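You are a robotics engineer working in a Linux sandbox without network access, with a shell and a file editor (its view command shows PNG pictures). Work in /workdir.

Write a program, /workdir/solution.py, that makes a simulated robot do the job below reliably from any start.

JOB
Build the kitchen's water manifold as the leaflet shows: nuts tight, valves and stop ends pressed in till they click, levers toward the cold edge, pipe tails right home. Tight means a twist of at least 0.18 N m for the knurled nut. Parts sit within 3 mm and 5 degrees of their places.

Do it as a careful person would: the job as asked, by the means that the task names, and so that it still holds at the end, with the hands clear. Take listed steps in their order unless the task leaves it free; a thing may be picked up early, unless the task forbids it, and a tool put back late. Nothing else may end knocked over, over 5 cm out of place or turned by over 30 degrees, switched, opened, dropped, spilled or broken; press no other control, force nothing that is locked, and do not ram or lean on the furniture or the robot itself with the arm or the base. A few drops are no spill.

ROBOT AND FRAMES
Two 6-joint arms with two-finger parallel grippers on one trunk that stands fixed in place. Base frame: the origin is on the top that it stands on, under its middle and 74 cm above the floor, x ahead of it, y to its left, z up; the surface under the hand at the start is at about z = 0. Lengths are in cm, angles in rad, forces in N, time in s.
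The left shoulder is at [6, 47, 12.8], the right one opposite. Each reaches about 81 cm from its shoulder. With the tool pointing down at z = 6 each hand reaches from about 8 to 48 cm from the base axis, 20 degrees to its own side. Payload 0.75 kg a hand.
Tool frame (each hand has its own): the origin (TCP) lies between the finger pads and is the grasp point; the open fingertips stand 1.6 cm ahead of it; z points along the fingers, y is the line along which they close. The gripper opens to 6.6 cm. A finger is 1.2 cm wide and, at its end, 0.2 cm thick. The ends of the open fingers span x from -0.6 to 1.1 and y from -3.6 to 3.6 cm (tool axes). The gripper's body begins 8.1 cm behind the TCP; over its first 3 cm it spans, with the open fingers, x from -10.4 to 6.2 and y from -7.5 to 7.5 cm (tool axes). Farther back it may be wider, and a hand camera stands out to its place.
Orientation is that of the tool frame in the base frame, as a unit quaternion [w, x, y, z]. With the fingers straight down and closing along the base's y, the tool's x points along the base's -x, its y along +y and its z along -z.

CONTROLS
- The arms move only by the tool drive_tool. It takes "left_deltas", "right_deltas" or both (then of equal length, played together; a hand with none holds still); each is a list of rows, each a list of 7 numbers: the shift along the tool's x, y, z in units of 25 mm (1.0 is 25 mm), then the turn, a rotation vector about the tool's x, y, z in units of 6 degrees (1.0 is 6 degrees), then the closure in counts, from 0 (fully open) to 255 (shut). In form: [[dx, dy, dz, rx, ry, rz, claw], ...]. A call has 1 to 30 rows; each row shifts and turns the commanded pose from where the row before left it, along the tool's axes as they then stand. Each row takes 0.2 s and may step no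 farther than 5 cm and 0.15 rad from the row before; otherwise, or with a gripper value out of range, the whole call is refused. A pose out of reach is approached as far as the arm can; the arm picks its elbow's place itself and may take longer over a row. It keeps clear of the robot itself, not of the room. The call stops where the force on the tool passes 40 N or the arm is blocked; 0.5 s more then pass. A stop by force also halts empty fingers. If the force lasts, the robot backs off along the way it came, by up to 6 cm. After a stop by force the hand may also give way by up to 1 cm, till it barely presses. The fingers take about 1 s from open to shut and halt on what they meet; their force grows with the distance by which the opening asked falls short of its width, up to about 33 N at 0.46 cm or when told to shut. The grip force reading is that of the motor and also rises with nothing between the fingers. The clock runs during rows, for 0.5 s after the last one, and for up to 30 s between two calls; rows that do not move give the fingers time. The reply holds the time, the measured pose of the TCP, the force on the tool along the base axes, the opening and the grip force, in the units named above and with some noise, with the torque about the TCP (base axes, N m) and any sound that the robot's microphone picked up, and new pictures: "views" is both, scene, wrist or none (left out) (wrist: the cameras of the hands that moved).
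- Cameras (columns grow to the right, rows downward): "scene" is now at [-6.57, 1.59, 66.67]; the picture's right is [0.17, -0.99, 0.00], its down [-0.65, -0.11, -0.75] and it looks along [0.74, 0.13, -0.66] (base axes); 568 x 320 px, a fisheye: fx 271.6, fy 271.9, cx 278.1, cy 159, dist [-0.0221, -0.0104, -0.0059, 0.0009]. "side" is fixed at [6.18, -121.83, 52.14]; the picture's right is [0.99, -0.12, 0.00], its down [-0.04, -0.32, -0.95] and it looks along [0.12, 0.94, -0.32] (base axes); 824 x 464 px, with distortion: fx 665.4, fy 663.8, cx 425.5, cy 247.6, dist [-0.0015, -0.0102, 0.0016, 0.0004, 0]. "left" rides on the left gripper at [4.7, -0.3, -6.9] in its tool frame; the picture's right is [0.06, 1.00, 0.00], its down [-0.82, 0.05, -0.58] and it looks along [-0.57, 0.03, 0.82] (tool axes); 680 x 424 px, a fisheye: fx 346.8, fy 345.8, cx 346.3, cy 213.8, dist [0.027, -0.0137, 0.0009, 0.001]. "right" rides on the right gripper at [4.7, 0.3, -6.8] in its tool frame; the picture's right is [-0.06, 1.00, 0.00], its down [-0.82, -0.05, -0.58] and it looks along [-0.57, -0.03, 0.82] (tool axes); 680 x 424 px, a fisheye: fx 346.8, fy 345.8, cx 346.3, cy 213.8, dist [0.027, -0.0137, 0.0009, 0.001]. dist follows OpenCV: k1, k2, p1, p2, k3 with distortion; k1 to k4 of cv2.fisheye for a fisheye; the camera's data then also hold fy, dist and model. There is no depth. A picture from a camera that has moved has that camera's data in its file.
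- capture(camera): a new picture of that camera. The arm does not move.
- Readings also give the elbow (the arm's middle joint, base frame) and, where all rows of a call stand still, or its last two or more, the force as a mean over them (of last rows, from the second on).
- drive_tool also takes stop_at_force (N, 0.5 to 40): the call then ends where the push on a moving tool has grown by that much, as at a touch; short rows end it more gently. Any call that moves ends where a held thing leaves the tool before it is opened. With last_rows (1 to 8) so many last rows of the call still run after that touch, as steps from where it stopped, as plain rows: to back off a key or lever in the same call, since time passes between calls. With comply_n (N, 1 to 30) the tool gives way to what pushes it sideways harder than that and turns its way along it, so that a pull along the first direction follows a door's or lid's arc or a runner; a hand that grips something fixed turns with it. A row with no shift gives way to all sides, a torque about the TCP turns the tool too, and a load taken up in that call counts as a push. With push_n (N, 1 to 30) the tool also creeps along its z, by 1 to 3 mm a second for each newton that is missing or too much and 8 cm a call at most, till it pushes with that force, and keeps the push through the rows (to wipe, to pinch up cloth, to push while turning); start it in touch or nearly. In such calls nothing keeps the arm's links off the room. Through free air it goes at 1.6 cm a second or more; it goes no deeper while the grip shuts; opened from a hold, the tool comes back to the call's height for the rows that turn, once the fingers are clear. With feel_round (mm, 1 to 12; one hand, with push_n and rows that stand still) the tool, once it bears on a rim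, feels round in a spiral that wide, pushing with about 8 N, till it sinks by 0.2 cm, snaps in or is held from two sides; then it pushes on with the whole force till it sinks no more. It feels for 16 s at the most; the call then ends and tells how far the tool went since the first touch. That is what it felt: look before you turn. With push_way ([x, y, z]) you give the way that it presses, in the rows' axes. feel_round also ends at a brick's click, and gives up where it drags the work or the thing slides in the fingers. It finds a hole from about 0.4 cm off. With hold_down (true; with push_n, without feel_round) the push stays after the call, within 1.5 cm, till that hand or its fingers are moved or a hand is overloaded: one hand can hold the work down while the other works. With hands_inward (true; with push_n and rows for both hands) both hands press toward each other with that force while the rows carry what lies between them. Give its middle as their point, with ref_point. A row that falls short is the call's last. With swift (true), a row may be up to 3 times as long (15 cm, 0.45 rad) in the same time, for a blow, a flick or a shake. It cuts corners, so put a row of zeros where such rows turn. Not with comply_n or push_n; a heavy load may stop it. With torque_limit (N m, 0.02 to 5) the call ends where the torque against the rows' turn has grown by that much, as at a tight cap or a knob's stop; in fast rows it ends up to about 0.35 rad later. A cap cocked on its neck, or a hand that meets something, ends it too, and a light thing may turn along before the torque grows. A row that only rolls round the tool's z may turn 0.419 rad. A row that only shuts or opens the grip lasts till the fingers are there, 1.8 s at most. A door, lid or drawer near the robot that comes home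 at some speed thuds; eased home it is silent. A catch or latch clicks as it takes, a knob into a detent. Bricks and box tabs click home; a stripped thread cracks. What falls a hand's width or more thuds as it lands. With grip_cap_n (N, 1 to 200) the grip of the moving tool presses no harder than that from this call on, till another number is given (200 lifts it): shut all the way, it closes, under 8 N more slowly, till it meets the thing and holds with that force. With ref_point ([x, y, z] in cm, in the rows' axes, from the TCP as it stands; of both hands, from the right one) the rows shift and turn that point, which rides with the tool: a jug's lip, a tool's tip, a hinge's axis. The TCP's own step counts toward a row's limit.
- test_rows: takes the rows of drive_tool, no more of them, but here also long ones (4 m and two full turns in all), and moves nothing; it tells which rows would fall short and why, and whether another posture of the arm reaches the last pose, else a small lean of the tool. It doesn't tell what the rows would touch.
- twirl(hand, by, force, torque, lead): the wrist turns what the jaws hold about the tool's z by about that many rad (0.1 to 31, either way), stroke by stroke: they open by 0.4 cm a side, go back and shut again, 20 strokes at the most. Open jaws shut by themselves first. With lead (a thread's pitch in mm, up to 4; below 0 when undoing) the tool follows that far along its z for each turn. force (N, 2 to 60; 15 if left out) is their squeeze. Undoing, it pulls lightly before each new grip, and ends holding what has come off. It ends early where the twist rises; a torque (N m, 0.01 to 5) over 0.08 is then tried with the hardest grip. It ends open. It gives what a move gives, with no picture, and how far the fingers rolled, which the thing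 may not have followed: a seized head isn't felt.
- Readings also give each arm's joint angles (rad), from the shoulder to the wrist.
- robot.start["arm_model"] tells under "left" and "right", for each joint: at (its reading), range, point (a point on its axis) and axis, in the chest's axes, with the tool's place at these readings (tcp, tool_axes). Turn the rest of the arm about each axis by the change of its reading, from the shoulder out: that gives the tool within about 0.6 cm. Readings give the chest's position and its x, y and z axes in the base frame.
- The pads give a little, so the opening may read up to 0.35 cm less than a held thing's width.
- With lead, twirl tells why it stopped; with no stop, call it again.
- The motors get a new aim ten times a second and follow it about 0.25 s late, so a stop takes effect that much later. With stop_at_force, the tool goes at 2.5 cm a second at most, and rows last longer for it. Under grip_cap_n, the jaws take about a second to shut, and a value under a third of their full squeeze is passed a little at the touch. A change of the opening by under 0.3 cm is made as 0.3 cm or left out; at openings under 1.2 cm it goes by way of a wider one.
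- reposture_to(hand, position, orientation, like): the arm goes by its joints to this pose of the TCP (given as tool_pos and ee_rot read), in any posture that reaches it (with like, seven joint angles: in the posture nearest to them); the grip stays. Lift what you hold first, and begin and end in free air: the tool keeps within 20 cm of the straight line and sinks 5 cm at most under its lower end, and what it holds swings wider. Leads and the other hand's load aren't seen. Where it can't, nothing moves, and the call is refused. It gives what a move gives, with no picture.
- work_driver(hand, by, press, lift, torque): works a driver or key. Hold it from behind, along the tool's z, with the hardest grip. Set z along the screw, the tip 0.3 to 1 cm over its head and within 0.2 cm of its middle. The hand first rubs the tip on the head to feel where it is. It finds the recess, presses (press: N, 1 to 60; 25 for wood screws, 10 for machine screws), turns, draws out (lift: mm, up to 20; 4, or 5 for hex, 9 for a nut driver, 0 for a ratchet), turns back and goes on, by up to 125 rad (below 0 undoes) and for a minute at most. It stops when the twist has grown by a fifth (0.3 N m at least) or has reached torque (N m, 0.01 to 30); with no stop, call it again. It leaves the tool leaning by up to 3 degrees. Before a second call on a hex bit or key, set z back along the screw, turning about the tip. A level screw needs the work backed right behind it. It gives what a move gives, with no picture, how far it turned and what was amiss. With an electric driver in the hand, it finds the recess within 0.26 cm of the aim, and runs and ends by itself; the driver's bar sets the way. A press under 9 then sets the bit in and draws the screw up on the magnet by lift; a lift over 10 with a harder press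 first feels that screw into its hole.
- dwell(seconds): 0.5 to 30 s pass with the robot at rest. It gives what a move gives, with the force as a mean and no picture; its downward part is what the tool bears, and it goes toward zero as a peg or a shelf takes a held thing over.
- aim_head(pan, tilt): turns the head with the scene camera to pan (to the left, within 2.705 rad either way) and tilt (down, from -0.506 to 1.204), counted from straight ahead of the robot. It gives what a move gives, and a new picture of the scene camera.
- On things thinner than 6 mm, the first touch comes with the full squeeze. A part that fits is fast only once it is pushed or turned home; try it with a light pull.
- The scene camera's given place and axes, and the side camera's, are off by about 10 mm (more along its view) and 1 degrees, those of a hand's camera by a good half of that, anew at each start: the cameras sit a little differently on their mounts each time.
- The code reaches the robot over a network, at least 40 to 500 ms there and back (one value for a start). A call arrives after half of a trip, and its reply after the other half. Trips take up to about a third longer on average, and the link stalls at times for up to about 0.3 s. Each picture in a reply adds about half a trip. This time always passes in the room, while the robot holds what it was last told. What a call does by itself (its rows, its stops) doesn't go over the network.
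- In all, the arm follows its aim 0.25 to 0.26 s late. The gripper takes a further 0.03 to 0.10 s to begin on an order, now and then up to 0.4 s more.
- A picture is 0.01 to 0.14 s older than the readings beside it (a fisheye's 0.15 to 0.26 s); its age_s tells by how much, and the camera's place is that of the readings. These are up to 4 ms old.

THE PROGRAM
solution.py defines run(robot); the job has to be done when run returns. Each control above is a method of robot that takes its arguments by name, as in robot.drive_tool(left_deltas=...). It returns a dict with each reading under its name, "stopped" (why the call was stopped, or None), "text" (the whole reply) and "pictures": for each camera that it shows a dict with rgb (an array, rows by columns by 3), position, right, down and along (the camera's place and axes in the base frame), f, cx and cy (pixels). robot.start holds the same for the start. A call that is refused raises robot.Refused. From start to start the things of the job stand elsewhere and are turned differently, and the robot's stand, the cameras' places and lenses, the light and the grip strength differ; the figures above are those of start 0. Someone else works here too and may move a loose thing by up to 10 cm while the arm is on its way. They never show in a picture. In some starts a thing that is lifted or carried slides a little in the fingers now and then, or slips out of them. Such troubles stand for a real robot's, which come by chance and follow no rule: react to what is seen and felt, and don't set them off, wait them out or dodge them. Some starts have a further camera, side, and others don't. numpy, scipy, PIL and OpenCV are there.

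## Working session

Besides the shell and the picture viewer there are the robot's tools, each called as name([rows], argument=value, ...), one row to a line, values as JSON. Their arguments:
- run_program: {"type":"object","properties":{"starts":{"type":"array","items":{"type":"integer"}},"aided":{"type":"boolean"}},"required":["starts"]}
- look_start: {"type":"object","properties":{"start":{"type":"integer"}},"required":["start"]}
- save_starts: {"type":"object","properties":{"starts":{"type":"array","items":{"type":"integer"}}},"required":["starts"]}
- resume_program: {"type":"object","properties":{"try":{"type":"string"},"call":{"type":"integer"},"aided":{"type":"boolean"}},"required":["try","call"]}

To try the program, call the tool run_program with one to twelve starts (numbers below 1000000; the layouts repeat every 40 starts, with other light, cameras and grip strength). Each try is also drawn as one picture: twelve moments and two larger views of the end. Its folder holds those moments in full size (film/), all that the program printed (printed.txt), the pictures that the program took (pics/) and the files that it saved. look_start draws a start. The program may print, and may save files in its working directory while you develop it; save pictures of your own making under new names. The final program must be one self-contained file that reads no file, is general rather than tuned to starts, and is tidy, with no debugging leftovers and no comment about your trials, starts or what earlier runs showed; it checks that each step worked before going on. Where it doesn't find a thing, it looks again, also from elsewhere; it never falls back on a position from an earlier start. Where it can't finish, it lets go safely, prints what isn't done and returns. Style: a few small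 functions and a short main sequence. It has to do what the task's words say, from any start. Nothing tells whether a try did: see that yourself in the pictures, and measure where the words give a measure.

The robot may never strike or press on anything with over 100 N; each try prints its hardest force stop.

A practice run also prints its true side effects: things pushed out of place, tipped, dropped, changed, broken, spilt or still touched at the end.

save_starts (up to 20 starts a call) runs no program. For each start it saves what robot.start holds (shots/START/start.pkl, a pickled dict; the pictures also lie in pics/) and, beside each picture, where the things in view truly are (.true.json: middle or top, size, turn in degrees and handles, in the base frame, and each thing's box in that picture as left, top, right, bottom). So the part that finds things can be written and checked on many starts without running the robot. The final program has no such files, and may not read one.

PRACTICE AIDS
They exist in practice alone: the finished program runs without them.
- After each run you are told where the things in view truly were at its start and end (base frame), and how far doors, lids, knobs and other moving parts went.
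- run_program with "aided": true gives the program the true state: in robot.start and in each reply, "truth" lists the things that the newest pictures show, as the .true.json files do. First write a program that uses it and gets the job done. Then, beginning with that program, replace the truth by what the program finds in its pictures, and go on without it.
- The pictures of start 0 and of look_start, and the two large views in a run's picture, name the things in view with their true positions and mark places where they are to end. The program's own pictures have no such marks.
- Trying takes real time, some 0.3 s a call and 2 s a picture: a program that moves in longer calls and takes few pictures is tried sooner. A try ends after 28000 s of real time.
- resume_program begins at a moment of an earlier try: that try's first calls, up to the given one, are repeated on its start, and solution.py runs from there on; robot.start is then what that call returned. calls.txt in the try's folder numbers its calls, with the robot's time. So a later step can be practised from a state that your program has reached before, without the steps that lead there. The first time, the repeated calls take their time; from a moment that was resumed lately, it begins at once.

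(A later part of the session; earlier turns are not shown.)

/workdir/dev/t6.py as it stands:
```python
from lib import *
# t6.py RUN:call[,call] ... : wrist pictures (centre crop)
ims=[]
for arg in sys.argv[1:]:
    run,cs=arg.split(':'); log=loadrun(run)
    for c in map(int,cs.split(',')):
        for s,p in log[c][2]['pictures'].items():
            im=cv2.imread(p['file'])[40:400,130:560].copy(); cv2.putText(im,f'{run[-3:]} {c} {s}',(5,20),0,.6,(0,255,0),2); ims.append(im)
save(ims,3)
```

run_program(starts=[282,301,314,299,300,302,310,290,296,305,284,309])

```text
start 282: the program ran to its end; ended at 2417 s after 1181 calls; force stops 3, the hardest at 47 N; side effects: none; picture: runs/039_start282/film.png
truly, at the start (base frame, cm): manifold wall plate middle [22.6, 9.5, 2.7], turned 175.0 degrees; hot manifold middle [27.5, 40.1, 3.4], turned -90.0 degrees; cold manifold middle [20.7, 40.1, 3.4], turned -90.0 degrees; pipe tail middle [26.5, -27.9, 4.3], turned 180.0 degrees; pipe tail middle [26.5, -33.3, 4.3], turned 180.0 degrees; pipe tail middle [32.9, -11.7, 4.3], turned 180.0 degrees; pipe tail middle [32.9, -17.1, 4.3], turned 180.0 degrees; pipe tail middle [32.9, -22.5, 4.3], turned 180.0 degrees; pipe tail middle [32.9, -27.9, 4.3], turned 180.0 degrees; bridge clamp middle [33.7, 30.3, 1.1], turned 74.0 degrees; bridge clamp middle [39.9, 46.1, 1.5], turned -90.0 degrees; red stem valve middle [16.9, -3.9, 1.1], turned -128.0 degrees; red stem valve middle [19.5, -17.1, 4.2], turned -90.0 degrees; red stem valve middle [19.5, -22.5, 4.2], turned -90.0 degrees; stop end middle [20.1, -27.9, 2.7], turned 180.0 degrees; blue stem valve middle [14.8, -34.1, 1.3], turned -26.0 degrees
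truly, at the end (base frame, cm): manifold wall plate middle [22.5, 9.6, 2.7], turned 175.0 degrees; hot manifold middle [23.7, 5.5, 3.5], turned 175.0 degrees; cold manifold middle [24.4, 13.5, 3.5], turned 175.0 degrees; pipe tail middle [29.2, 5.0, 11.8], turned -153.0 degrees; pipe tail middle [24.5, 5.4, 11.8], turned 164.0 degrees; pipe tail middle [29.9, 13.0, 11.8], turned -171.0 degrees; pipe tail middle [19.7, 5.8, 11.8], turned 48.0 degrees; pipe tail middle [25.1, 13.2, 11.8], turned -105.0 degrees; pipe tail middle [20.3, 13.6, 11.9], turned -102.0 degrees; bridge clamp middle [11.7, 10.6, 3.8], turned 85.0 degrees; bridge clamp middle [33.2, 8.7, 3.8], turned -95.0 degrees; red stem valve middle [19.7, 6.4, 7.3], turned 175.0 degrees; red stem valve middle [24.5, 6.0, 7.3], turned 175.0 degrees; red stem valve middle [29.3, 5.5, 7.3], turned 175.0 degrees; stop end middle [14.9, 6.2, 5.8], turned 157.0 degrees; blue stem valve middle [20.4, 14.3, 7.4], turned 176.0 degrees
Trying again: the right arm met something
Trying again: the right arm met something
The manifold is built.
calls 1181 cpu 414

start 301: the program ran to its end; ended at 2104 s after 1055 calls; force stops 0; side effects: none; picture: runs/039_start301/film.png
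truly, at the start (base frame, cm): manifold wall plate middle [30.3, 1.9, 2.7], turned 171.0 degrees; hot manifold middle [32.5, 35.1, 3.4], turned -90.0 degrees; cold manifold middle [23.1, 34.4, 3.4], turned -96.0 degrees; pipe tail middle [31.3, -32.8, 4.3], turned 180.0 degrees; pipe tail middle [31.3, -38.2, 4.3], turned 180.0 degrees; pipe tail middle [37.8, -16.6, 4.3], turned 180.0 degrees; pipe tail middle [37.7, -22.0, 4.3], turned 180.0 degrees; pipe tail middle [37.7, -27.4, 4.3], turned 180.0 degrees; pipe tail middle [37.7, -32.8, 4.3], turned 180.0 degrees; bridge clamp middle [40.6, 44.2, 1.5], turned 91.0 degrees; bridge clamp middle [48.4, 48.9, 0.7], turned 121.0 degrees; red stem valve middle [24.4, -16.6, 4.2], turned -90.0 degrees; red stem valve middle [24.4, -22.0, 4.2], turned -90.0 degrees; red stem valve middle [24.4, -27.4, 4.2], turned -90.0 degrees; stop end middle [24.9, -32.8, 2.7], turned 180.0 degrees; blue stem valve middle [28.4, -49.9, 1.1], turned -128.0 degrees
truly, at the end (base frame, cm): manifold wall plate middle [28.3, 4.1, 2.7], turned 180.0 degrees; hot manifold middle [29.9, 0.1, 3.6], turned -180.0 degrees; cold manifold middle [29.9, 8.1, 3.5], turned 180.0 degrees; pipe tail middle [25.8, 0.1, 11.8], turned -168.0 degrees; pipe tail middle [35.3, 0.1, 11.8], turned -134.0 degrees; pipe tail middle [35.4, 8.1, 11.8], turned -127.0 degrees; pipe tail middle [25.8, 8.0, 11.8], turned -157.0 degrees; pipe tail middle [30.6, 0.1, 11.8], turned 174.0 degrees; pipe tail middle [30.5, 8.1, 11.8], turned -177.0 degrees; bridge clamp middle [17.4, 4.1, 3.8], turned 90.0 degrees; bridge clamp middle [39.2, 4.2, 3.8], turned 90.0 degrees; red stem valve middle [35.4, 0.7, 7.3], turned -180.0 degrees; red stem valve middle [30.6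, 0.7, 7.3], turned 180.0 degrees; red stem valve middle [26.3, 0.2, 7.3], turned 99.0 degrees; stop end middle [21.0, 0.1, 5.8], turned 180.0 degrees; blue stem valve middle [25.8, 8.6, 7.3], turned 179.0 degrees
The manifold is built.
calls 1055 cpu 316

start 314: the program ran to its end; ended at 2764 s after 1409 calls; force stops 10, the hardest at 40 N; side effects: none; picture: runs/039_start314/film.png
truly, at the start (base frame, cm): manifold wall plate middle [31.6, 1.0, 2.7], turned -9.0 degrees; hot manifold middle [32.5, 35.2, 3.4], turned -90.0 degrees; cold manifold middle [28.4, 39.6, 3.3], turned 90.0 degrees; pipe tail middle [31.5, -32.9, 4.3], turned -180.0 degrees; pipe tail middle [31.5, -38.3, 4.3], turned -180.0 degrees; pipe tail middle [37.9, -16.7, 4.3], turned -180.0 degrees; pipe tail middle [37.9, -22.1, 4.3], turned -180.0 degrees; pipe tail middle [37.9, -27.5, 4.3], turned -180.0 degrees; pipe tail middle [37.9, -32.9, 4.3], turned -180.0 degrees; bridge clamp middle [39.8, 49.5, 1.1], turned -55.0 degrees; bridge clamp middle [47.1, 37.4, 1.1], turned 147.0 degrees; red stem valve middle [24.5, -16.7, 4.2], turned -90.0 degrees; red stem valve middle [24.5, -22.1, 4.2], turned -90.0 degrees; red stem valve middle [24.5, -27.5, 4.2], turned -90.0 degrees; stop end middle [25.1, -32.9, 2.7], turned -180.0 degrees; blue stem valve middle [25.4, -49.0, 1.1], turned -28.0 degrees
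truly, at the end (base frame, cm): manifold wall plate middle [29.7, 3.1, 2.7], turned -1.0 degrees; hot manifold middle [28.0, 7.9, 2.7], turned -1.0 degrees; cold manifold middle [28.1, -0.9, 3.5], turned -1.0 degrees; pipe tail middle [27.4, 7.1, 11.5], turned -94.0 degrees; pipe tail middle [27.3, -0.9, 11.8], turned -145.0 degrees; pipe tail middle [32.1, -0.9, 11.8], turned -155.0 degrees; pipe tail middle [22.5, -0.8, 11.8], turned -124.0 degrees; pipe tail middle [32.2, 7.2, 11.5], turned -135.0 degrees; pipe tail middle [22.5, 7.0, 11.5], turned -115.0 degrees; bridge clamp middle [18.9, 3.1, 3.8], turned -90.0 degrees; bridge clamp middle [40.5, 2.9, 3.8], turned -91.0 degrees; red stem valve middle [32.3, 6.6, 7.0], turned 8.0 degrees; red stem valve middle [27.4, 6.5, 7.0], turned -1.0 degrees; red stem valve middle [22.5, 6.4, 7.0], turned -1.0 degrees; stop end middle [36.9, -1.0, 5.8], turned -28.0 degrees; blue stem valve middle [22.5, -1.3, 7.3], turned 0.0 degrees
Trying again: the cold manifold has slid in the fingers
Trying again: the left arm met something
Trying again: the cold manifold has slid in the fingers
Trying again: the left arm met something
Trying again: the left arm met something
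Trying again: the left arm met something
Trying again: the left arm met something
Trying again: the hot manifold has slid in the fingers
Trying again: the hot manifold slipped out of the fingers
Trying again: the hot manifold has slid in the fingers
Trying again: the red valve has slid in the fingers
Trying again: the right arm does not reach its place
The manifold is built.
calls 1409 cpu 535

start 299: the program ran to its end; ended at 2036 s after 1043 calls; force stops 0; side effects: none; picture: runs/039_start299/film.png
truly, at the start (base frame, cm): manifold wall plate middle [29.1, 3.0, 2.7], turned -18.0 degrees; hot manifold middle [32.5, 35.1, 3.4], turned -90.0 degrees; cold manifold middle [24.7, 39.3, 3.3], turned 86.0 degrees; pipe tail middle [31.2, -32.3, 4.3], turned 177.0 degrees; pipe tail middle [30.9, -37.7, 4.3], turned 177.0 degrees; pipe tail middle [38.4, -16.4, 4.3], turned 177.0 degrees; pipe tail middle [38.1, -21.8, 4.3], turned 177.0 degrees; pipe tail middle [37.8, -27.2, 4.3], turned 177.0 degrees; pipe tail middle [37.5, -32.6, 4.3], turned 177.0 degrees; bridge clamp middle [39.4, 45.4, 1.1], turned -90.0 degrees; bridge clamp middle [42.0, 36.2, 1.5], turned -179.0 degrees; red stem valve middle [25.1, -15.7, 4.2], turned -93.0 degrees; red stem valve middle [24.8, -21.1, 4.2], turned -93.0 degrees; red stem valve middle [24.5, -26.5, 4.2], turned -93.0 degrees; stop end middle [24.8, -31.9, 2.7], turned 177.0 degrees; blue stem valve middle [17.5, -35.7, 1.1], turned 134.0 degrees
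truly, at the end (base frame, cm): manifold wall plate middle [27.6, 4.8, 2.7], turned -12.0 degrees; hot manifold middle [26.9, 9.0, 3.5], turned -12.0 degrees; cold manifold middle [25.2, 1.2, 3.6], turned -12.0 degrees; pipe tail middle [29.2, 0.3, 11.8], turned 60.0 degrees; pipe tail middle [19.8, 2.3, 11.8], turned -133.0 degrees; pipe tail middle [26.1, 9.0, 11.8], turned -154.0 degrees; pipe tail middle [30.8, 8.0, 11.8], turned -121.0 degrees; pipe tail middle [21.4, 9.9, 11.8], turned -158.0 degrees; pipe tail middle [24.5, 1.3, 11.8], turned -134.0 degrees; bridge clamp middle [17.1, 6.9, 3.8], turned 78.0 degrees; bridge clamp middle [38.3, 2.6, 3.8], turned 78.0 degrees; red stem valve middle [30.7, 7.5, 7.3], turned -12.0 degrees; red stem valve middle [21.3, 9.5, 7.3], turned -13.0 degrees; red stem valve middle [26.0, 8.5, 7.3], turned -11.0 degrees; stop end middle [33.9, -0.7, 5.8], turned 166.0 degrees; blue stem valve middle [19.7, 1.8, 7.3], turned -10.0 degrees
Trying again: the hot manifold slipped out of the fingers
The manifold is built.
calls 1043 cpu 376

start 300: the program ran to its end; ended at 2104 s after 956 calls; force stops 0; side effects: none; picture: runs/039_start300/film.png
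truly, at the start (base frame, cm): manifold wall plate middle [29.9, 2.2, 2.7], turned -11.0 degrees; hot manifold middle [32.5, 35.1, 3.4], turned -90.0 degrees; cold manifold middle [23.7, 41.9, 3.4], turned -107.0 degrees; pipe tail middle [31.5, -32.9, 4.3], turned 180.0 degrees; pipe tail middle [31.5, -38.3, 4.3], turned 180.0 degrees; pipe tail middle [37.9, -16.7, 4.3], turned 180.0 degrees; pipe tail middle [37.9, -22.1, 4.3], turned 180.0 degrees; pipe tail middle [37.9, -27.5, 4.3], turned 180.0 degrees; pipe tail middle [37.9, -32.9, 4.3], turned 180.0 degrees; bridge clamp middle [48.1, 46.7, 1.1], turned 164.0 degrees; bridge clamp middle [48.0, 38.3, 1.1], turned -24.0 degrees; red stem valve middle [24.5, -16.7, 4.2], turned -90.0 degrees; red stem valve middle [24.5, -22.1, 4.2], turned -90.0 degrees; red stem valve middle [24.5, -27.5, 4.2], turned -90.0 degrees; stop end middle [25.1, -32.9, 2.7], turned 180.0 degrees; blue stem valve middle [24.4, -45.0, 1.4], turned 60.0 degrees
truly, at the end (base frame, cm): manifold wall plate middle [28.3, 4.0, 2.7], turned -4.0 degrees; hot manifold middle [27.0, 8.1, 3.5], turned -4.0 degrees; cold manifold middle [26.4, 0.2, 3.5], turned -4.0 degrees; pipe tail middle [26.3, 8.1, 11.8], turned -165.0 degrees; pipe tail middle [21.5, 8.4, 11.8], turned 50.0 degrees; pipe tail middle [30.5, -0.1, 11.8], turned -16.0 degrees; pipe tail middle [25.7, 0.2, 11.8], turned -154.0 degrees; pipe tail middle [20.9, 0.5, 11.8], turned -175.0 degrees; pipe tail middle [31.0, 7.8, 11.8], turned -144.0 degrees; bridge clamp middle [17.7, 4.8, 3.8], turned 86.0 degrees; bridge clamp middle [39.2, 3.3, 3.8], turned -94.0 degrees; red stem valve middle [31.0, 7.2, 7.3], turned -3.0 degrees; red stem valve middle [26.3, 7.6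, 7.3], turned -3.0 degrees; red stem valve middle [21.5, 7.9, 7.3], turned -5.0 degrees; stop end middle [35.9, 7.5, 5.8], turned 14.0 degrees; blue stem valve middle [20.8, 0.0, 7.3], turned -5.0 degrees
The manifold is built.
calls 956 cpu 311

start 302: the program ran to its end; ended at 2528 s after 1133 calls; force stops 0; side effects: none; picture: runs/039_start302/film.png
truly, at the start (base frame, cm): manifold wall plate middle [28.6, 3.5, 2.7], turned 154.0 degrees; hot manifold middle [32.5, 35.1, 3.4], turned -90.0 degrees; cold manifold middle [24.6, 34.3, 3.4], turned 104.0 degrees; pipe tail middle [31.5, -32.9, 4.3], turned 180.0 degrees; pipe tail middle [31.5, -38.3, 4.3], turned 180.0 degrees; pipe tail middle [37.9, -16.7, 4.3], turned 180.0 degrees; pipe tail middle [37.9, -22.1, 4.3], turned 180.0 degrees; pipe tail middle [37.9, -27.5, 4.3], turned 180.0 degrees; pipe tail middle [37.9, -32.9, 4.3], turned 180.0 degrees; bridge clamp middle [39.5, 41.1, 1.5], turned -90.0 degrees; bridge clamp middle [44.9, 41.1, 1.5], turned -90.0 degrees; red stem valve middle [24.5, -16.7, 4.2], turned -90.0 degrees; red stem valve middle [24.5, -22.1, 4.2], turned -90.0 degrees; red stem valve middle [24.5, -27.5, 4.2], turned -90.0 degrees; stop end middle [25.1, -32.9, 2.7], turned 180.0 degrees; blue stem valve middle [27.7, -46.1, 1.1], turned -158.0 degrees
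truly, at the end (base frame, cm): manifold wall plate middle [27.2, 5.3, 2.7], turned 158.0 degrees; hot manifold middle [27.1, 1.0, 3.5], turned 158.0 degrees; cold manifold middle [30.2, 8.4, 3.6], turned 158.0 degrees; pipe tail middle [23.4, 2.5, 11.8], turned -128.0 degrees; pipe tail middle [32.2, -1.1, 11.8], turned -127.0 degrees; pipe tail middle [27.8, 0.7, 11.8], turned -156.0 degrees; pipe tail middle [30.8, 7.9, 11.8], turned 148.0 degrees; pipe tail middle [26.3, 9.8, 11.8], turned -148.0 degrees; pipe tail middle [35.3, 6.3, 11.8], turned -153.0 degrees; bridge clamp middle [17.1, 9.5, 3.8], turned -112.0 degrees; bridge clamp middle [37.1, 1.2, 3.8], turned -112.0 degrees; red stem valve middle [28.0, 1.2, 7.3], turned 158.0 degrees; red stem valve middle [32.5, -0.6, 7.3], turned 156.0 degrees; red stem valve middle [23.6, 3.1, 7.3], turned 158.0 degrees; stop end middle [18.9, 4.4, 5.8], turned -69.0 degrees; blue stem valve middle [31.0, 8.5, 7.3], turned 158.0 degrees
Trying again: no nut is to be had
Trying again: the blue valve has slid in the fingers
Trying again: the stop end has slid in the fingers
Trying again: the stop end has slid in the fingers
The manifold is built.
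calls 1133 cpu 475

start 310: the program ran to its end; ended at 2061 s after 982 calls; force stops 0; side effects: none; picture: runs/039_start310/film.png
truly, at the start (base frame, cm): manifold wall plate middle [29.8, 0.0, 2.7], turned 1.0 degrees; hot manifold middle [30.7, 44.4, 3.2], turned -92.0 degrees; cold manifold middle [25.1, 34.4, 3.4], turned -92.0 degrees; pipe tail middle [31.5, -32.9, 4.3], turned 180.0 degrees; pipe tail middle [31.5, -38.3, 4.3], turned 180.0 degrees; pipe tail middle [37.9, -16.7, 4.3], turned 180.0 degrees; pipe tail middle [37.9, -22.1, 4.3], turned 180.0 degrees; pipe tail middle [37.9, -27.5, 4.3], turned 180.0 degrees; pipe tail middle [37.9, -32.9, 4.3], turned 180.0 degrees; bridge clamp middle [39.2, 39.8, 1.5], turned -92.0 degrees; bridge clamp middle [44.6, 39.6, 1.5], turned -92.0 degrees; red stem valve middle [24.5, -16.7, 4.2], turned -90.0 degrees; red stem valve middle [24.5, -22.1, 4.2], turned -90.0 degrees; red stem valve middle [24.5, -27.5, 4.2], turned -90.0 degrees; stop end middle [25.1, -32.9, 2.7], turned 180.0 degrees; blue stem valve middle [30.8, -45.6, 1.1], turned -5.0 degrees
truly, at the end (base frame, cm): manifold wall plate middle [28.4, 1.7, 2.7], turned 9.0 degrees; hot manifold middle [26.2, 5.4, 3.6], turned 9.0 degrees; cold manifold middle [27.5, -2.5, 3.5], turned 9.0 degrees; pipe tail middle [22.0, -3.3, 11.8], turned -156.0 degrees; pipe tail middle [20.7, 4.5, 11.8], turned 26.0 degrees; pipe tail middle [31.5, -1.8, 11.8], turned -164.0 degrees; pipe tail middle [26.7, -2.6, 11.8], turned -162.0 degrees; pipe tail middle [25.4, 5.2, 11.8], turned -138.0 degrees; pipe tail middle [30.1, 6.0, 11.8], turned -136.0 degrees; bridge clamp middle [17.8, 0.0, 3.8], turned -81.0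 degrees; bridge clamp middle [39.1, 3.5, 3.8], turned -81.0 degrees; red stem valve middle [25.5, 4.7, 7.3], turned 9.0 degrees; red stem valve middle [20.8, 3.9, 7.3], turned 9.0 degrees; red stem valve middle [30.3, 5.4, 7.3], turned 10.0 degrees; stop end middle [36.2, -1.0, 5.8], turned -51.0 degrees; blue stem valve middle [22.1, -3.9, 7.3], turned 8.0 degrees
The manifold is built.
calls 982 cpu 326

start 290: the program ran to its end; ended at 2208 s after 1064 calls; force stops 0; side effects: none; picture: runs/039_start290/film.png
truly, at the start (base frame, cm): manifold wall plate middle [28.4, -1.7, 2.7], turned -96.0 degrees; hot manifold middle [33.3, 32.1, 3.4], turned -79.0 degrees; cold manifold middle [25.7, 30.1, 3.4], turned -90.0 degrees; pipe tail middle [31.3, -37.4, 4.3], turned 179.0 degrees; pipe tail middle [31.2, -42.8, 4.3], turned 179.0 degrees; pipe tail middle [37.9, -21.3, 4.3], turned 179.0 degrees; pipe tail middle [37.9, -26.7, 4.3], turned 179.0 degrees; pipe tail middle [37.8, -32.1, 4.3], turned 179.0 degrees; pipe tail middle [37.7, -37.5, 4.3], turned 179.0 degrees; bridge clamp middle [45.7, 45.1, 1.1], turned 8.0 degrees; bridge clamp middle [44.9, 36.1, 1.5], turned -90.0 degrees; red stem valve middle [24.6, -21.1, 4.2], turned -91.0 degrees; red stem valve middle [24.5, -26.5, 4.2], turned -91.0 degrees; red stem valve middle [24.4, -31.9, 4.2], turned -91.0 degrees; stop end middle [24.9, -37.3, 2.7], turned 179.0 degrees; blue stem valve middle [19.2, -45.9, 1.4], turned -161.0 degrees
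truly, at the end (base frame, cm): manifold wall plate middle [28.4, -1.7, 2.7], turned -96.0 degrees; hot manifold middle [32.5, -0.5, 3.5], turned -96.0 degrees; cold manifold middle [24.6, 0.3, 3.5], turned -96.0 degrees; pipe tail middle [25.1, 5.8, 11.8], turned -146.0 degrees; pipe tail middle [32.6, 0.2, 11.8], turned 80.0 degrees; pipe tail middle [32.1, -4.6, 11.8], turned -162.0 degrees; pipe tail middle [24.7, 1.1, 11.8], turned -144.0 degrees; pipe tail middle [24.2, -3.7, 11.8], turned -123.0 degrees; pipe tail middle [33.1, 4.9, 11.8], turned -149.0 degrees; bridge clamp middle [27.2, -12.5, 3.8], turned 174.0 degrees; bridge clamp middle [29.5, 9.0, 3.8], turned -6.0 degrees; red stem valve middle [31.6, -4.5, 7.3], turned -96.0 degrees; red stem valve middle [32.5, 5.0, 7.3], turned -97.0 degrees; red stem valve middle [32.1, 0.3, 7.3], turned -95.0 degrees; stop end middle [23.7, -8.5, 5.8], turned -140.0 degrees; blue stem valve middle [23.6, -3.6, 7.3], turned -97.0 degrees
Trying again: the blue valve is not where it was
The manifold is built.
calls 1064 cpu 367

start 296: the program ran to its end; ended at 2368 s after 1088 calls; force stops 0; side effects: none; picture: runs/039_start296/film.png
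truly, at the start (base frame, cm): manifold wall plate middle [29.1, 0.2, 2.7], turned 164.0 degrees; hot manifold middle [32.5, 35.2, 3.4], turned -90.0 degrees; cold manifold middle [23.8, 38.1, 3.3], turned -105.0 degrees; pipe tail middle [31.5, -32.9, 4.3], turned -180.0 degrees; pipe tail middle [31.5, -38.3, 4.3], turned -180.0 degrees; pipe tail middle [37.9, -16.7, 4.3], turned -180.0 degrees; pipe tail middle [37.9, -22.1, 4.3], turned -180.0 degrees; pipe tail middle [37.9, -27.5, 4.3], turned -180.0 degrees; pipe tail middle [37.9, -32.9, 4.3], turned -180.0 degrees; bridge clamp middle [39.5, 41.1, 1.5], turned -90.0 degrees; bridge clamp middle [44.9, 41.1, 1.5], turned -90.0 degrees; red stem valve middle [24.5, -16.7, 4.2], turned -90.0 degrees; red stem valve middle [24.5, -22.1, 4.2], turned -90.0 degrees; red stem valve middle [24.5, -27.5, 4.2], turned -90.0 degrees; stop end middle [25.1, -32.9, 2.7], turned -180.0 degrees; blue stem valve middle [19.8, -46.9, 1.1], turned -136.0 degrees
truly, at the end (base frame, cm): manifold wall plate middle [29.0, 0.1, 2.7], turned 163.0 degrees; hot manifold middle [29.4, -4.1, 3.5], turned 163.0 degrees; cold manifold middle [31.7, 3.5, 3.5], turned 163.0 degrees; pipe tail middle [37.0, 2.0, 11.8], turned 119.0 degrees; pipe tail middle [27.8, 4.7, 11.8], turned -120.0 degrees; pipe tail middle [25.5, -3.0, 11.8], turned -160.0 degrees; pipe tail middle [30.1, -4.4, 11.8], turned -143.0 degrees; pipe tail middle [34.7, -5.7, 11.8], turned -155.0 degrees; pipe tail middle [32.4, 3.3, 11.8], turned -140.0 degrees; bridge clamp middle [18.6, 3.1, 3.8], turned -107.0 degrees; bridge clamp middle [39.3, -2.9, 3.8], turned 73.0 degrees; red stem valve middle [25.7, -2.4, 7.3], turned 164.0 degrees; red stem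 valve middle [34.9, -5.2, 7.3], turned 163.0 degrees; red stem valve middle [30.3, -3.8, 7.3], turned 163.0 degrees; stop end middle [23.2, 6.0, 5.8], turned -32.0 degrees; blue stem valve middle [28.0, 5.2, 7.3], turned 163.0 degrees
Trying again: the clamp slipped out of the fingers
The manifold is built.
calls 1088 cpu 371

start 305: the program ran to its end; ended at 2325 s after 938 calls; force stops 0; side effects: none; picture: runs/039_start305/film.png
truly, at the start (base frame, cm): manifold wall plate middle [27.2, 4.2, 2.7], turned -5.0 degrees; hot manifold middle [32.5, 35.1, 3.4], turned -90.0 degrees; cold manifold middle [23.3, 44.4, 3.3], turned -70.0 degrees; pipe tail middle [31.5, -32.9, 4.3], turned 180.0 degrees; pipe tail middle [31.5, -38.3, 4.3], turned 180.0 degrees; pipe tail middle [37.9, -16.7, 4.3], turned 180.0 degrees; pipe tail middle [37.9, -22.1, 4.3], turned 180.0 degrees; pipe tail middle [37.9, -27.5, 4.3], turned 180.0 degrees; pipe tail middle [37.9, -32.9, 4.3], turned 180.0 degrees; bridge clamp middle [39.5, 48.4, 1.1], turned 112.0 degrees; bridge clamp middle [44.9, 41.1, 1.5], turned -90.0 degrees; red stem valve middle [24.5, -16.7, 4.2], turned -90.0 degrees; red stem valve middle [24.5, -22.1, 4.2], turned -90.0 degrees; red stem valve middle [24.5, -27.5, 4.2], turned -90.0 degrees; stop end middle [25.1, -32.9, 2.7], turned 180.0 degrees; blue stem valve middle [20.7, -48.2, 1.1], turned -129.0 degrees
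truly, at the end (base frame, cm): manifold wall plate middle [27.2, 4.2, 2.7], turned -5.0 degrees; hot manifold middle [26.0, 8.3, 3.5], turned -5.0 degrees; cold manifold middle [25.2, 0.5, 3.5], turned -5.0 degrees; pipe tail middle [25.2, 8.3, 11.8], turned -168.0 degrees; pipe tail middle [19.7, 1.0, 11.8], turned -124.0 degrees; pipe tail middle [29.2, 0.1, 11.8], turned -162.0 degrees; pipe tail middle [24.5, 0.5, 11.8], turned -132.0 degrees; pipe tail middle [30.0, 7.8, 11.8], turned -29.0 degrees; pipe tail middle [20.5, 8.8, 11.8], turned -151.0 degrees; bridge clamp middle [16.4, 5.3, 3.8], turned 85.0 degrees; bridge clamp middle [37.9, 3.3, 3.8], turned -96.0 degrees; red stem valve middle [30.0, 7.4, 7.3], turned -6.0 degrees; red stem valve middle [25.2, 7.8, 7.3], turned -5.0 degrees; red stem valve middle [20.4, 8.3, 7.3], turned -4.0 degrees; stop end middle [34.8, 7.5, 5.8], turned -6.0 degrees; blue stem valve middle [19.6, 0.4, 7.3], turned -6.0 degrees
The manifold is built.
calls 938 cpu 316

start 284: the program ran to its end; ended at 2546 s after 1382 calls; force stops 0; side effects: none; picture: runs/039_start284/film.png
truly, at the start (base frame, cm): manifold wall plate middle [20.1, -1.0, 2.7], turned -1.0 degrees; hot manifold middle [27.2, 40.1, 3.3], turned 82.0 degrees; cold manifold middle [21.1, 37.4, 3.4], turned -88.0 degrees; pipe tail middle [26.5, -32.9, 4.3], turned 180.0 degrees; pipe tail middle [26.5, -38.3, 4.3], turned 180.0 degrees; pipe tail middle [32.9, -16.7, 4.3], turned 180.0 degrees; pipe tail middle [32.9, -22.1, 4.3], turned 180.0 degrees; pipe tail middle [32.9, -27.5, 4.3], turned 180.0 degrees; pipe tail middle [32.9, -32.9, 4.3], turned 180.0 degrees; bridge clamp middle [34.5, 41.1, 1.5], turned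 -90.0 degrees; bridge clamp middle [42.1, 46.4, 1.1], turned -93.0 degrees; red stem valve middle [19.5, -16.7, 4.2], turned -90.0 degrees; red stem valve middle [19.5, -22.1, 4.2], turned -90.0 degrees; red stem valve middle [19.5, -27.5, 4.2], turned -90.0 degrees; stop end middle [20.1, -32.9, 2.7], turned 180.0 degrees; blue stem valve middle [19.6, -43.4, 1.1], turned 60.0 degrees
truly, at the end (base frame, cm): manifold wall plate middle [20.1, -0.8, 2.7], turned -1.0 degrees; hot manifold middle [18.5, 3.2, 3.5], turned -1.0 degrees; cold manifold middle [18.3, -4.7, 3.5], turned -1.0 degrees; pipe tail middle [12.8, -4.6, 11.8], turned -142.0 degrees; pipe tail middle [17.6, -4.7, 11.8], turned -103.0 degrees; pipe tail middle [13.0, 3.3, 11.8], turned -145.0 degrees; pipe tail middle [17.8, 3.2, 11.8], turned -144.0 degrees; pipe tail middle [22.4, -4.8, 11.8], turned -141.0 degrees; pipe tail middle [22.6, 3.1, 11.8], turned -125.0 degrees; bridge clamp middle [30.9, -0.9, 3.8], turned -92.0 degrees; bridge clamp middle [9.3, -0.5, 3.8], turned 91.0 degrees; red stem valve middle [22.6, 2.6, 7.3], turned -2.0 degrees; red stem valve middle [13.0, 2.7, 7.3], turned -2.0 degrees; red stem valve middle [17.8, 2.6, 7.3], turned -1.0 degrees; stop end middle [27.2, -4.9, 5.8], turned 173.0 degrees; blue stem valve middle [12.8, -5.2, 7.3], turned -2.0 degrees
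Trying again: the blue valve has slid in the fingers
The manifold is built.
calls 1382 cpu 320

start 309: the program ran to its end; ended at 2224 s after 1104 calls; force stops 0; side effects: none; picture: runs/039_start309/film.png
truly, at the start (base frame, cm): manifold wall plate middle [33.0, -1.8, 2.7], turned -80.0 degrees; hot manifold middle [32.3, 31.8, 3.4], turned -91.0 degrees; cold manifold middle [23.0, 42.4, 3.2], turned -69.0 degrees; pipe tail middle [31.5, -37.9, 4.3], turned 180.0 degrees; pipe tail middle [31.5, -43.3, 4.3], turned 180.0 degrees; pipe tail middle [37.9, -21.7, 4.3], turned 180.0 degrees; pipe tail middle [37.9, -27.1, 4.3], turned 180.0 degrees; pipe tail middle [37.9, -32.5, 4.3], turned 180.0 degrees; pipe tail middle [37.9, -37.9, 4.3], turned 180.0 degrees; bridge clamp middle [38.3, 41.4, 1.1], turned 100.0 degrees; bridge clamp middle [50.1, 41.4, 0.7], turned -82.0 degrees; red stem valve middle [24.5, -21.7, 4.2], turned -90.0 degrees; red stem valve middle [24.5, -27.1, 4.2], turned -90.0 degrees; red stem valve middle [24.5, -32.5, 4.2], turned -90.0 degrees; stop end middle [25.1, -37.9, 2.7], turned 180.0 degrees; blue stem valve middle [27.5, -51.2, 1.1], turned -67.0 degrees
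truly, at the end (base frame, cm): manifold wall plate middle [32.9, -1.9, 2.7], turned -80.0 degrees; hot manifold middle [36.6, 0.4, 3.6], turned -80.0 degrees; cold manifold middle [28.8, -1.0, 3.5], turned -80.0 degrees; pipe tail middle [28.6, -0.3, 11.8], turned -150.0 degrees; pipe tail middle [37.3, -3.5, 11.8], turned 76.0 degrees; pipe tail middle [36.5, 1.2, 11.8], turned 48.0 degrees; pipe tail middle [35.6, 5.8, 11.8], turned 176.0 degrees; pipe tail middle [27.8, 4.5, 11.8], turned -143.0 degrees; pipe tail middle [29.5, -5.0, 11.8], turned -145.0 degrees; bridge clamp middle [31.0, 8.7, 3.8], turned -169.0 degrees; bridge clamp middle [34.8, -12.4, 3.8], turned -170.0 degrees; red stem valve middle [35.1, 5.8, 7.3], turned -81.0 degrees; red stem valve middle [36.0, 1.1, 7.3], turned -80.0 degrees; red stem valve middle [36.8, -3.7, 7.3], turned -79.0 degrees; stop end middle [30.3, -9.7, 5.8], turned -118.0 degrees; blue stem valve middle [28.9, -5.1, 7.3], turned -81.0 degrees
Trying again: the cold manifold has slid in the fingers
Trying again: the fingers missed the nut
The manifold is built.
calls 1104 cpu 379
```

```bash
cd /workdir; grep -nE "RESULT red|lever|plan red|cold edge|spot red|held" runs/039_start301/notes.txt | awk -F'[: ]' '$2>520 && $2<730' | cut -c1-130 | head -70
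```

```text
358:524   lever 0.56 -1.24 0.4
368:537   lever 0.45 -0.07 0.4
370:537   cold edge 0 [0. 0. 0.] 0.0
373:540   lever 0.63 0.07 0.4
380:545   lever 0.68 -0.1 0.39
385:555   held 0.62 202 [ 0.06 -0.08 -0.13 -0.   -0.04 -0.12]
386:555   lever 0.4 0.0 0.4
389:557   held 0.67 210 [-0.07  0.09 -0.07  0.05  0.02 -0.1 ]
390:557   lever 0.4 0.0 0.4
403:568   held 0.65 191 [-0.05  1.34 -0.14  0.09 -0.02 -0.15]
404:568   lever 0.4 0.0 0.4
405:569   poke 19.0 [ 0.04 -0.03  0.24] [ 2.1  3.5 18.1] False held
406:570   poke 22.0 [-0.04 -0.14 -0.17] [-1.8 -2.1 15.4] True held
408:574   lever 0.4 0.0 0.4
410:574   cold edge 0 [0. 0. 0.] 0.3
414:579   lever 0.62 -0.47 0.4
424:591   held 0.7 150 [-0.26  2.73  1.13 -0.02  0.03  0.06]
427:595   lever 0.68 0.36 0.4
434:609   held 0.78 206 [ 0.14  1.11  0.11 -0.12 -0.06  0.  ]
435:609   lever 0.4 0.0 0.4
438:611   held 0.71 200 [-0.17  1.04  0.24  0.02 -0.03 -0.  ]
439:611   lever 0.4 0.0 0.4
455:631   held 0.71 199 [ 0.25  0.14  0.24 -0.    0.03 -0.03]
456:631   lever 0.4 0.0 0.4
457:632   poke 19.0 [-0.01 -0.01  0.27] [-0.8  3.8 14.6] False held
458:633   poke 22.0 [-0.   -0.01  0.27] [-0.9  1.4 17.1] False held
459:634   poke 25.0 [-0.   -0.01  0.27] [-2.3  4.8 19.1] False held
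460:635   poke 28.0 [ 0.   -0.01  0.26] [-1.   2.3 18.8] False held
461:636   poke 31.0 [ 0.02  0.02 -0.14] [ 0.3  0.5 21.5] True held
463:640   lever 0.38 0.0 0.38
465:640   cold edge 0 [0. 0. 0.] 0.0
468:643   lever 0.59 -0.05 0.4
471:643 plan red valve 0.26 right lean 0.47 [35.77 -0.26  4.23] False
474:648   spot red valve 0.8 112 [-0.01  0.05 -0.13 -0.09  0.02  0.25]
475:648   lever 0.67 -0.01 0.4
480:658   held 0.75 217 [-0.29  0.11  0.22 -0.11  0.02  0.15]
481:658   lever 0.46 -0.02 0.4
484:660   held 0.71 210 [-0.22 -0.15 -0.31 -0.07 -0.01  0.2 ]
485:660   lever 0.59 -0.03 0.4
502:684   held 0.72 219 [ 0.03  0.82  0.21 -0.05  0.    0.14]
503:684   lever 0.49 -0.0 0.4
504:685   poke 19.0 [-0.02  0.04  0.47] [-0.9 -2.3 15.8] False held
505:686   poke 22.0 [-0.02  0.05  0.46] [-0.3  1.  18.4] False held
506:687   poke 25.0 [-0.01 -0.    0.04] [-2.4 -5.3 15.2] True held
508:691   lever 0.55 -0.11 0.4
509:691 RESULT red valve -7.2 4.0 0.85 95 [-0.26 -0.48 -0.84  0.05 -0.04  0.13]
510:691   cold edge 0 [0. 0. 0.] 0.3
514:696   lever 0.52 0.1 0.4
515:696 RESULT red valve -7.2 4.0 0.74 131 [-1.16 -0.04  0.1   0.04 -0.1   0.06]
517:696 plan red valve 0.05 right lean 0.38 [30.95 -0.25  4.2 ] False
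520:701   spot red valve 0.93 111 [-0.14  0.15 -1.   -0.01  0.02  0.04]
521:701   lever 0.55 0.18 0.31
526:711   held 0.73 208 [ 0.19  0.09 -0.3   0.03 -0.04 -0.05]
527:711   lever 0.44 0.25 0.4
530:713   held 0.75 210 [ 0.14  0.38 -0.17  0.04  0.02 -0.08]
531:713   lever 0.44 0.24 0.4
540:722   held 0.76 194 [-0.03  0.61  0.26  0.06  0.04 -0.08]
541:722   lever 0.4 0.0 0.4
542:723   poke 19.0 [-0.07  0.04  0.29] [ 4.6 11.5 23.1] False held
543:724   poke 22.0 [-0.08  0.03 -0.06] [-2.8 -4.8 14.5] True held
545:728   lever 0.33 0.0 0.33
546:728 RESULT red valve -2.4 4.0 0.87 97 [ 0.13 -0.22  0.08  0.08  0.04  0.18]
547:728   cold edge 0 [0. 0. 0.] 0.3
```

```bash
cd /workdir; awk '$1<420' runs/039_start314/notes.txt | grep -vE "cand |^[0-9]+ cal|checkpoint|settle|locate" | cut -c1-150 | sed -n 16,135p
```

```text
63   travel right [ 20.01 -41.58  24.46] 0 8.0
65   travel right [ 34. -52.  27.] 0 10.0
66 SURVEY missing {}
68   travel left [42.05 -0.76  7.95] 1 29.9
72   drawn [-1.83  3.68 -0.06] 0.55 [ 19.1 -16.9  -4.8]
76   travel left [27.74  5.84 20.83] 0 8.0
77 DRAWN [-0.74  0.7   8.08 -2.19  1.63  0.  ] 56.07
77 plan cold manifold 8.26 left lean 24.0 [16.25 -8.75  0.  ] False
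79   travel left [28.66 46.79 11.4 ] 0 26.0
80   spot cold manifold 0.83 218 [ 0.43 -0.77 -0.18 -0.03  0.11  0.01]
87   gripped 2.57 [ 0.14  0.05  0.48 -0.06 -0.08  0.02] [ 0.22 -0.03  0.47 -0.04 -0.09  0.07] [0.8 1.3 6.9]
89   travel left [13.17 -8.75  6.76] 3 50.03
91   held 0.7 144 [ 0.06 14.11 -0.75 -0.12 -0.02  0.16]
91 MISHAP the cold manifold has slid in the fingers 
92   travel right [ 34. -52.  27.] 0 3.0
95 plan cold manifold 4.31 left lean 38.06 [ 16.25 -20.75   0.  ] False
96   travel left [ 16.25 -16.33   6.63] 3 27.0
97   STOP stopped in row 4 (left hand): the force on the tool passed its limit a [12.83 -7.03  8.57]
97 MISHAP the left arm met something 
98   travel right [ 34. -52.  27.] 0 3.0
102 plan cold manifold 5.07 left lean 38.06 [ 16.25 -20.75   0.  ] False
103   travel left [ 16.25 -16.33   6.63] 3 25.0
104   held 0.52 90 [-0.16 11.62  0.42  0.14 -0.01 -0.08]
104 MISHAP the cold manifold has slid in the fingers 
105   travel right [ 34. -52.  27.] 0 3.0
108 plan cold manifold 5.82 left lean 33.92 [32.  0. 22.] True
109   travel left [30.94  2.5  24.89] 1 12.0
110   STOP stopped in row 5 (left hand): the force on the tool passed its limit a [ 16.83 -14.04   5.58]
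110 MISHAP the left arm met something 
111   travel right [ 34. -52.  27.] 0 3.0
116   travel left [16.25 12.25 18.7 ] 6 28.0
117   STOP stopped in row 4 (left hand): the force on the tool passed its limit a [ 16.51 -11.94   6.42]
117 MISHAP the left arm met something 
118   travel right [ 34. -52.  27.] 0 3.0
122 plan cold manifold 5.37 left lean 33.92 [32.  0. 22.] True
123   travel left [30.94  2.5  24.89] 6 22.49
124   STOP stopped in row 3 (left hand): the force on the tool passed its limit a [16.11 -9.94  6.77]
124 MISHAP the left arm met something 
125   travel right [ 34. -52.  27.] 0 3.0
129 plan cold manifold 7.02 left lean 33.92 [22.  0. 22.] True
130   travel left [20.94  2.5  24.89] 1 27.64
131   STOP stopped in row 4 (left hand): the force on the tool passed its limit a [16.61 -7.55  7.1 ]
131 MISHAP the left arm met something 
132   travel right [ 34. -52.  27.] 0 3.0
136 plan cold manifold 7.52 left lean 33.92 [22.  0. 22.] True
137   travel left [20.94  2.5  24.89] 3 43.53
138   held 0.76 279 [  0.12 -27.94   0.23  -0.1   -0.03   0.15]
138 plan cold manifold 5.77 left lean 21.74 [19.25 -8.75  0.  ] False
139   travel left [16.17 -8.69  6.97] 0 21.0
140   held 0.81 275 [-0.12  0.04  0.12  0.07  0.07  0.02]
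142   held 0.84 276 [ 0.27  0.07 -0.06  0.   -0.02 -0.03]
156   lower 0.0 [-0.08  0.09  0.14  0.02  0.    0.25] [-0.4 -4.1  5. ] 
157   lower 0.0 [ 0.24  0.42 -0.04 -0.05  0.13  0.28] [ 0.3 -5.4  7.3] 
161 plan cold manifold 2.05 right lean 7.8 [29.45 -1.09  1.44] False
162   travel left [34. 52. 27.] 0 26.0
165   travel right [20.58 -8.75 10.79] 1 18.0
166   spot cold manifold 0.76 250 [-0.08  0.38  0.23  0.11 -0.16 -0.02]
173   gripped 2.57 [ 0.14 -0.07 -0.19  0.11 -0.02 -0.03] [ 0.02 -0.06 -0.21  0.09 -0.05  0.07] [ 3.4  4.9 10.6]
175   travel right [26.88 -1.03  9.02] 2 38.0
177   held 0.8 238 [-0.45 -1.17  0.07 -0.01 -0.01 -0.  ]
179   held 0.82 251 [ 0.21  0.4   0.03  0.05  0.02 -0.04]
193   lower 0.0 [-0.03 -0.07 -0.27 -0.01  0.04  1.48] [ 1.5  3.3 -0.5] 
194   lower 0.0 [-0.04  0.06 -0.13 -0.02 -0.02  0.93] [ 1.1  3.7 -0.4] 
195   lower 0.0 [-0.04  0.07 -0.1  -0.01  0.03  0.41] [ 0.1  3.9 -0.1] 
196   lower 0.0 [ 0.08  0.09 -0.18  0.16 -0.01  0.01] [ 1.5  2.4 -0.4] 
197   lower 0.0 [ 0.2  -0.14 -0.16  0.18  0.01 -0.12] [ 1.6  5.5 12.1] 
198   lower 8.0 [ 0.21 -0.25 -0.16  0.19  0.03 -0.13] [ 0.4  2.2 12.3] 
201   lower 0.0 [ 0.08 -0.03 -0.06 -0.26  0.07 -0.12] [-0.8  4.3 16.8] 
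204   lower 0.0 [-0.05  0.2  -0.08 -0.16  0.01 -0.14] [-2.2  2.2 17.5] 
208 RESULT cold manifold 0 -4.0 0.87 249 [ 0.22  0.04 -0.04 -0.02  0.01 -0.05]
208 plan hot manifold 0.05 left lean 0.05 [29.7   6.91  1.41] False
209   travel right [ 34. -52.  27.] 0 34.0
213   travel left [32.52 33.17 11.76] 0 18.0
214   spot hot manifold 0.91 219 [ 0.36  0.73 -0.41 -0.04 -0.03  0.07]
221   gripped 2.57 [ 0.01  0.06  0.18 -0.02 -0.01  0.04] [ 0.02  0.05  0.19 -0.01 -0.04  0.13] [-0.3  1.1  8.5]
223   travel left [31.22  6.88  9.16] 0 23.0
224   held 0.13 238 [-0.15 -4.95  0.29 -0.36 -0.02  0.45]
226   held 0.09 247 [-0.    1.23  2.93 -0.14  0.06  0.37]
240   lower 0.0 [-0.33 -0.44 -0.08  0.06 -0.16  2.73] [ 1.8  2.5 29.4] 
243   held 0.32 189 [ 0.13 48.78  2.14  1.18  0.08 -0.01]
243 MISHAP the hot manifold has slid in the fingers 
244   travel right [ 34. -52.  27.] 0 3.0
247 plan hot manifold 2.66 left lean 44.84 [29.7   6.87  1.38] False
248   travel left [28.15  6.79 10.46] 2 27.36
249   STOP stopped in row 18 (left hand): the held thing left the tool; the comma [28.05  6.84 10.4 ]
249 MISHAP the hot manifold slipped out of the fingers 
254   travel left [34. 52. 27.] 0 24.0
256   travel right [ 34. -52.  27.] 0 3.0
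259   travel left [49.89 64.3  24.46] 0 23.0
261   travel left [29.47 56.46 24.46] 0 12.0
263   travel left [25.06 46.5  24.46] 0 9.0
265   travel left [36.56 33.69 24.46] 0 9.0
267   travel left [23.97 21.23 24.46] 0 15.0
269   travel left [25.26  8.6  24.46] 0 10.0
271   travel left [19.73 47.65 30.46] 7 199.98
273   travel left [30.64 42.03 24.46] 6 107.64
275   travel left [34.48 16.27 24.46] 0 19.0
277   travel left [18.68  6.39 24.46] 0 30.0
280   travel left [24.07  1.35 24.46] 0 19.0
282   travel left [34. 52. 27.] 0 32.0
286   travel right [ 28.19 -60.81  24.46] 0 28.0
288   travel right [ 26.46 -49.43  24.46] 0 7.0
290   travel right [ 29.64 -30.3   24.46] 0 19.0
292   travel right [ 23.76 -12.66  24.46] 0 9.0
294   travel right [ 22.92 -11.91  24.46] 0 23.0
296   travel right [ 20.75 -31.12  24.46] 0 19.0
298   travel right [ 18.98 -40.8   24.46] 0 8.0
300   travel right [26.13 -2.32 24.46] 0 33.0
303   travel right [20.7   2.39 24.46] 0 39.0
306   travel right [29.52 -3.02 24.46] 0 19.0
308   travel right [ 34. -52.  27.] 0 22.0
309   plate 0.76 827 [ 0.04  0.04  0.13 -0.02  0.01 -0.01]
309 SURVEY missing {}
309 plan hot manifold 0.35 left lean 0.28 [29.68  6.88  1.37] False
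311   travel left [30.97 10.15 12.22] 0 17.0
312   spot hot manifold 0.49 199 [ 1.56 -1.15 -0.11  0.1  -0.05  0.01]
319   gripped 2.59 [-0.24 -0.08  0.06  0.04  0.11  0.1 ] [-0.36 -0.05 -0.15  0.05  0.09  0.16] [ 0.6 -0.9  8.9]
321   travel left [31.15  6.87  9.07] 0 7.0
322   held 0.27 263 [ 0.05 -1.62  0.64 -0.21 -0.06  0.61]
322 MISHAP the hot manifold has slid in the fingers 
```

```bash
cd /workdir; awk '$1>=322 && $1<480' runs/039_start314/notes.txt | grep -E "plan|held|RESULT|MISHAP|spot|lower" | cut -c1-130 | head -30; grep -E "cand hot" runs/039_start314/notes.txt | cut -c1-130; cd dev; timeout 200 python3 t6.py 039_start314:80,91,214,224,226,243,312,322,330
```

```text
322   held 0.27 263 [ 0.05 -1.62  0.64 -0.21 -0.06  0.61]
322 MISHAP the hot manifold has slid in the fingers 
326 plan hot manifold 0.81 left lean 1.73 [29.68  6.88  1.37] False
328   held 0.29 265 [ 0.06  0.11 -0.26 -0.07  0.    0.13]
330   held 0.27 254 [ 0.2   0.09  0.23 -0.02 -0.03  0.08]
338   lower 0.0 [ 0.35 -0.18 -0.05 -0.03  0.02  1.4 ] [ 0.8 -0.8 -0.3] 
339   lower 0.0 [ 0.34 -0.17 -0.07 -0.04  0.04  0.84] [ 0.5 -0.7 -1.2] 
340   lower 0.0 [ 0.33 -0.28 -0.1  -0.07  0.01  0.31] [ 1.5 -0.7 -0.2] 
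341   lower 0.0 [ 0.1  -0.39 -0.36 -0.06 -0.05 -0.12] [ 1.9 -2.4  2.5] 
342   lower 0.0 [-0.01 -0.38 -0.37 -0.02 -0.06 -0.34] [ 2.  -2.  10.5] 
343   lower 0.0 [-0.01 -0.38 -0.37 -0.02 -0.07 -0.34] [ 1.5 -0.7 14.7] 
346   lower 0.0 [-0.23  0.19 -0.47 -0.3  -0.09 -0.38] [-1.4 -2.4 18.8] 
349   lower 0.0 [-0.23 -0.37 -0.38 -0.04 -0.04 -0.58] [ 0.  -3.1 17. ] 
353 RESULT hot manifold 0 4.0 0.53 215 [ 0.99  0.41 -0.16 -0.02  0.07 -0.1 ]
353 plan clamp 0.15 left lean 0.42 [40.43  2.76  3.1 ] False
356   spot clamp 0.95 108 [ 0.29  0.7  -0.01 -0.03 -0.03 -0.23]
364   held 0.82 126 [ 0.02 -0.45 -0.04 -0.15  0.1   0.23]
366   held 0.84 125 [ 0.14  0.01 -0.01  0.01 -0.03  0.2 ]
374   lower 0.0 [ 0.58 -0.09  0.12  0.14  0.02  2.08] [ 1.9 -1.2  2.9] 
375   lower 0.0 [ 0.5  -0.01  0.1   0.07 -0.06  1.68] [ 2.8 -3.7  3.2] 
376   lower 0.0 [ 0.5  -0.01  0.07  0.08 -0.07  1.23] [ 3.4 -3.2  3.4] 
377   lower 0.0 [ 0.25 -0.26  0.12  0.16 -0.18  0.75] [ 2.9 -2.9  3.6] 
378   lower 0.0 [ 0.26 -0.26  0.11  0.16 -0.16  0.51] [ 2.  -2.1  5.2] 
379   lower 0.0 [ 0.25 -0.42  0.09  0.18 -0.16  0.34] [ 2.3 -1.5  5.6] 
380   lower 0.0 [ 0.25 -0.42  0.08  0.17 -0.15  0.17] [ 2.3 -1.1  5.7] 
381   lower 0.0 [ 0.41 -0.42  0.    0.18 -0.1   0.08] [ 1.2 -1.3  6.3] 
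382   lower 0.0 [ 0.33 -0.5  -0.01  0.17 -0.09 -0.01] [ 3.9 -3.1 12.8] 
386 RESULT clamp 10.8 0 0.83 58 [-0.01 -0.27 -0.17 -0.14  0.01 -0.06]
386 plan clamp 0.12 left lean 0.45 [18.79  3.11  3.09] False
390   spot clamp 0.95 108 [ 0.18  0.46  0.09 -0.03 -0.02 -0.21]
66    cand hot manifold 0.88 558 [32.58 35.06  3.01] [-0.01  0.01  1.  ] [ 1.   -0.    0.01]
309    cand hot manifold 0.62 550 [29.93 11.05  3.33] [-0.11 -0.01  0.99] [0.38 0.92 0.05]
```

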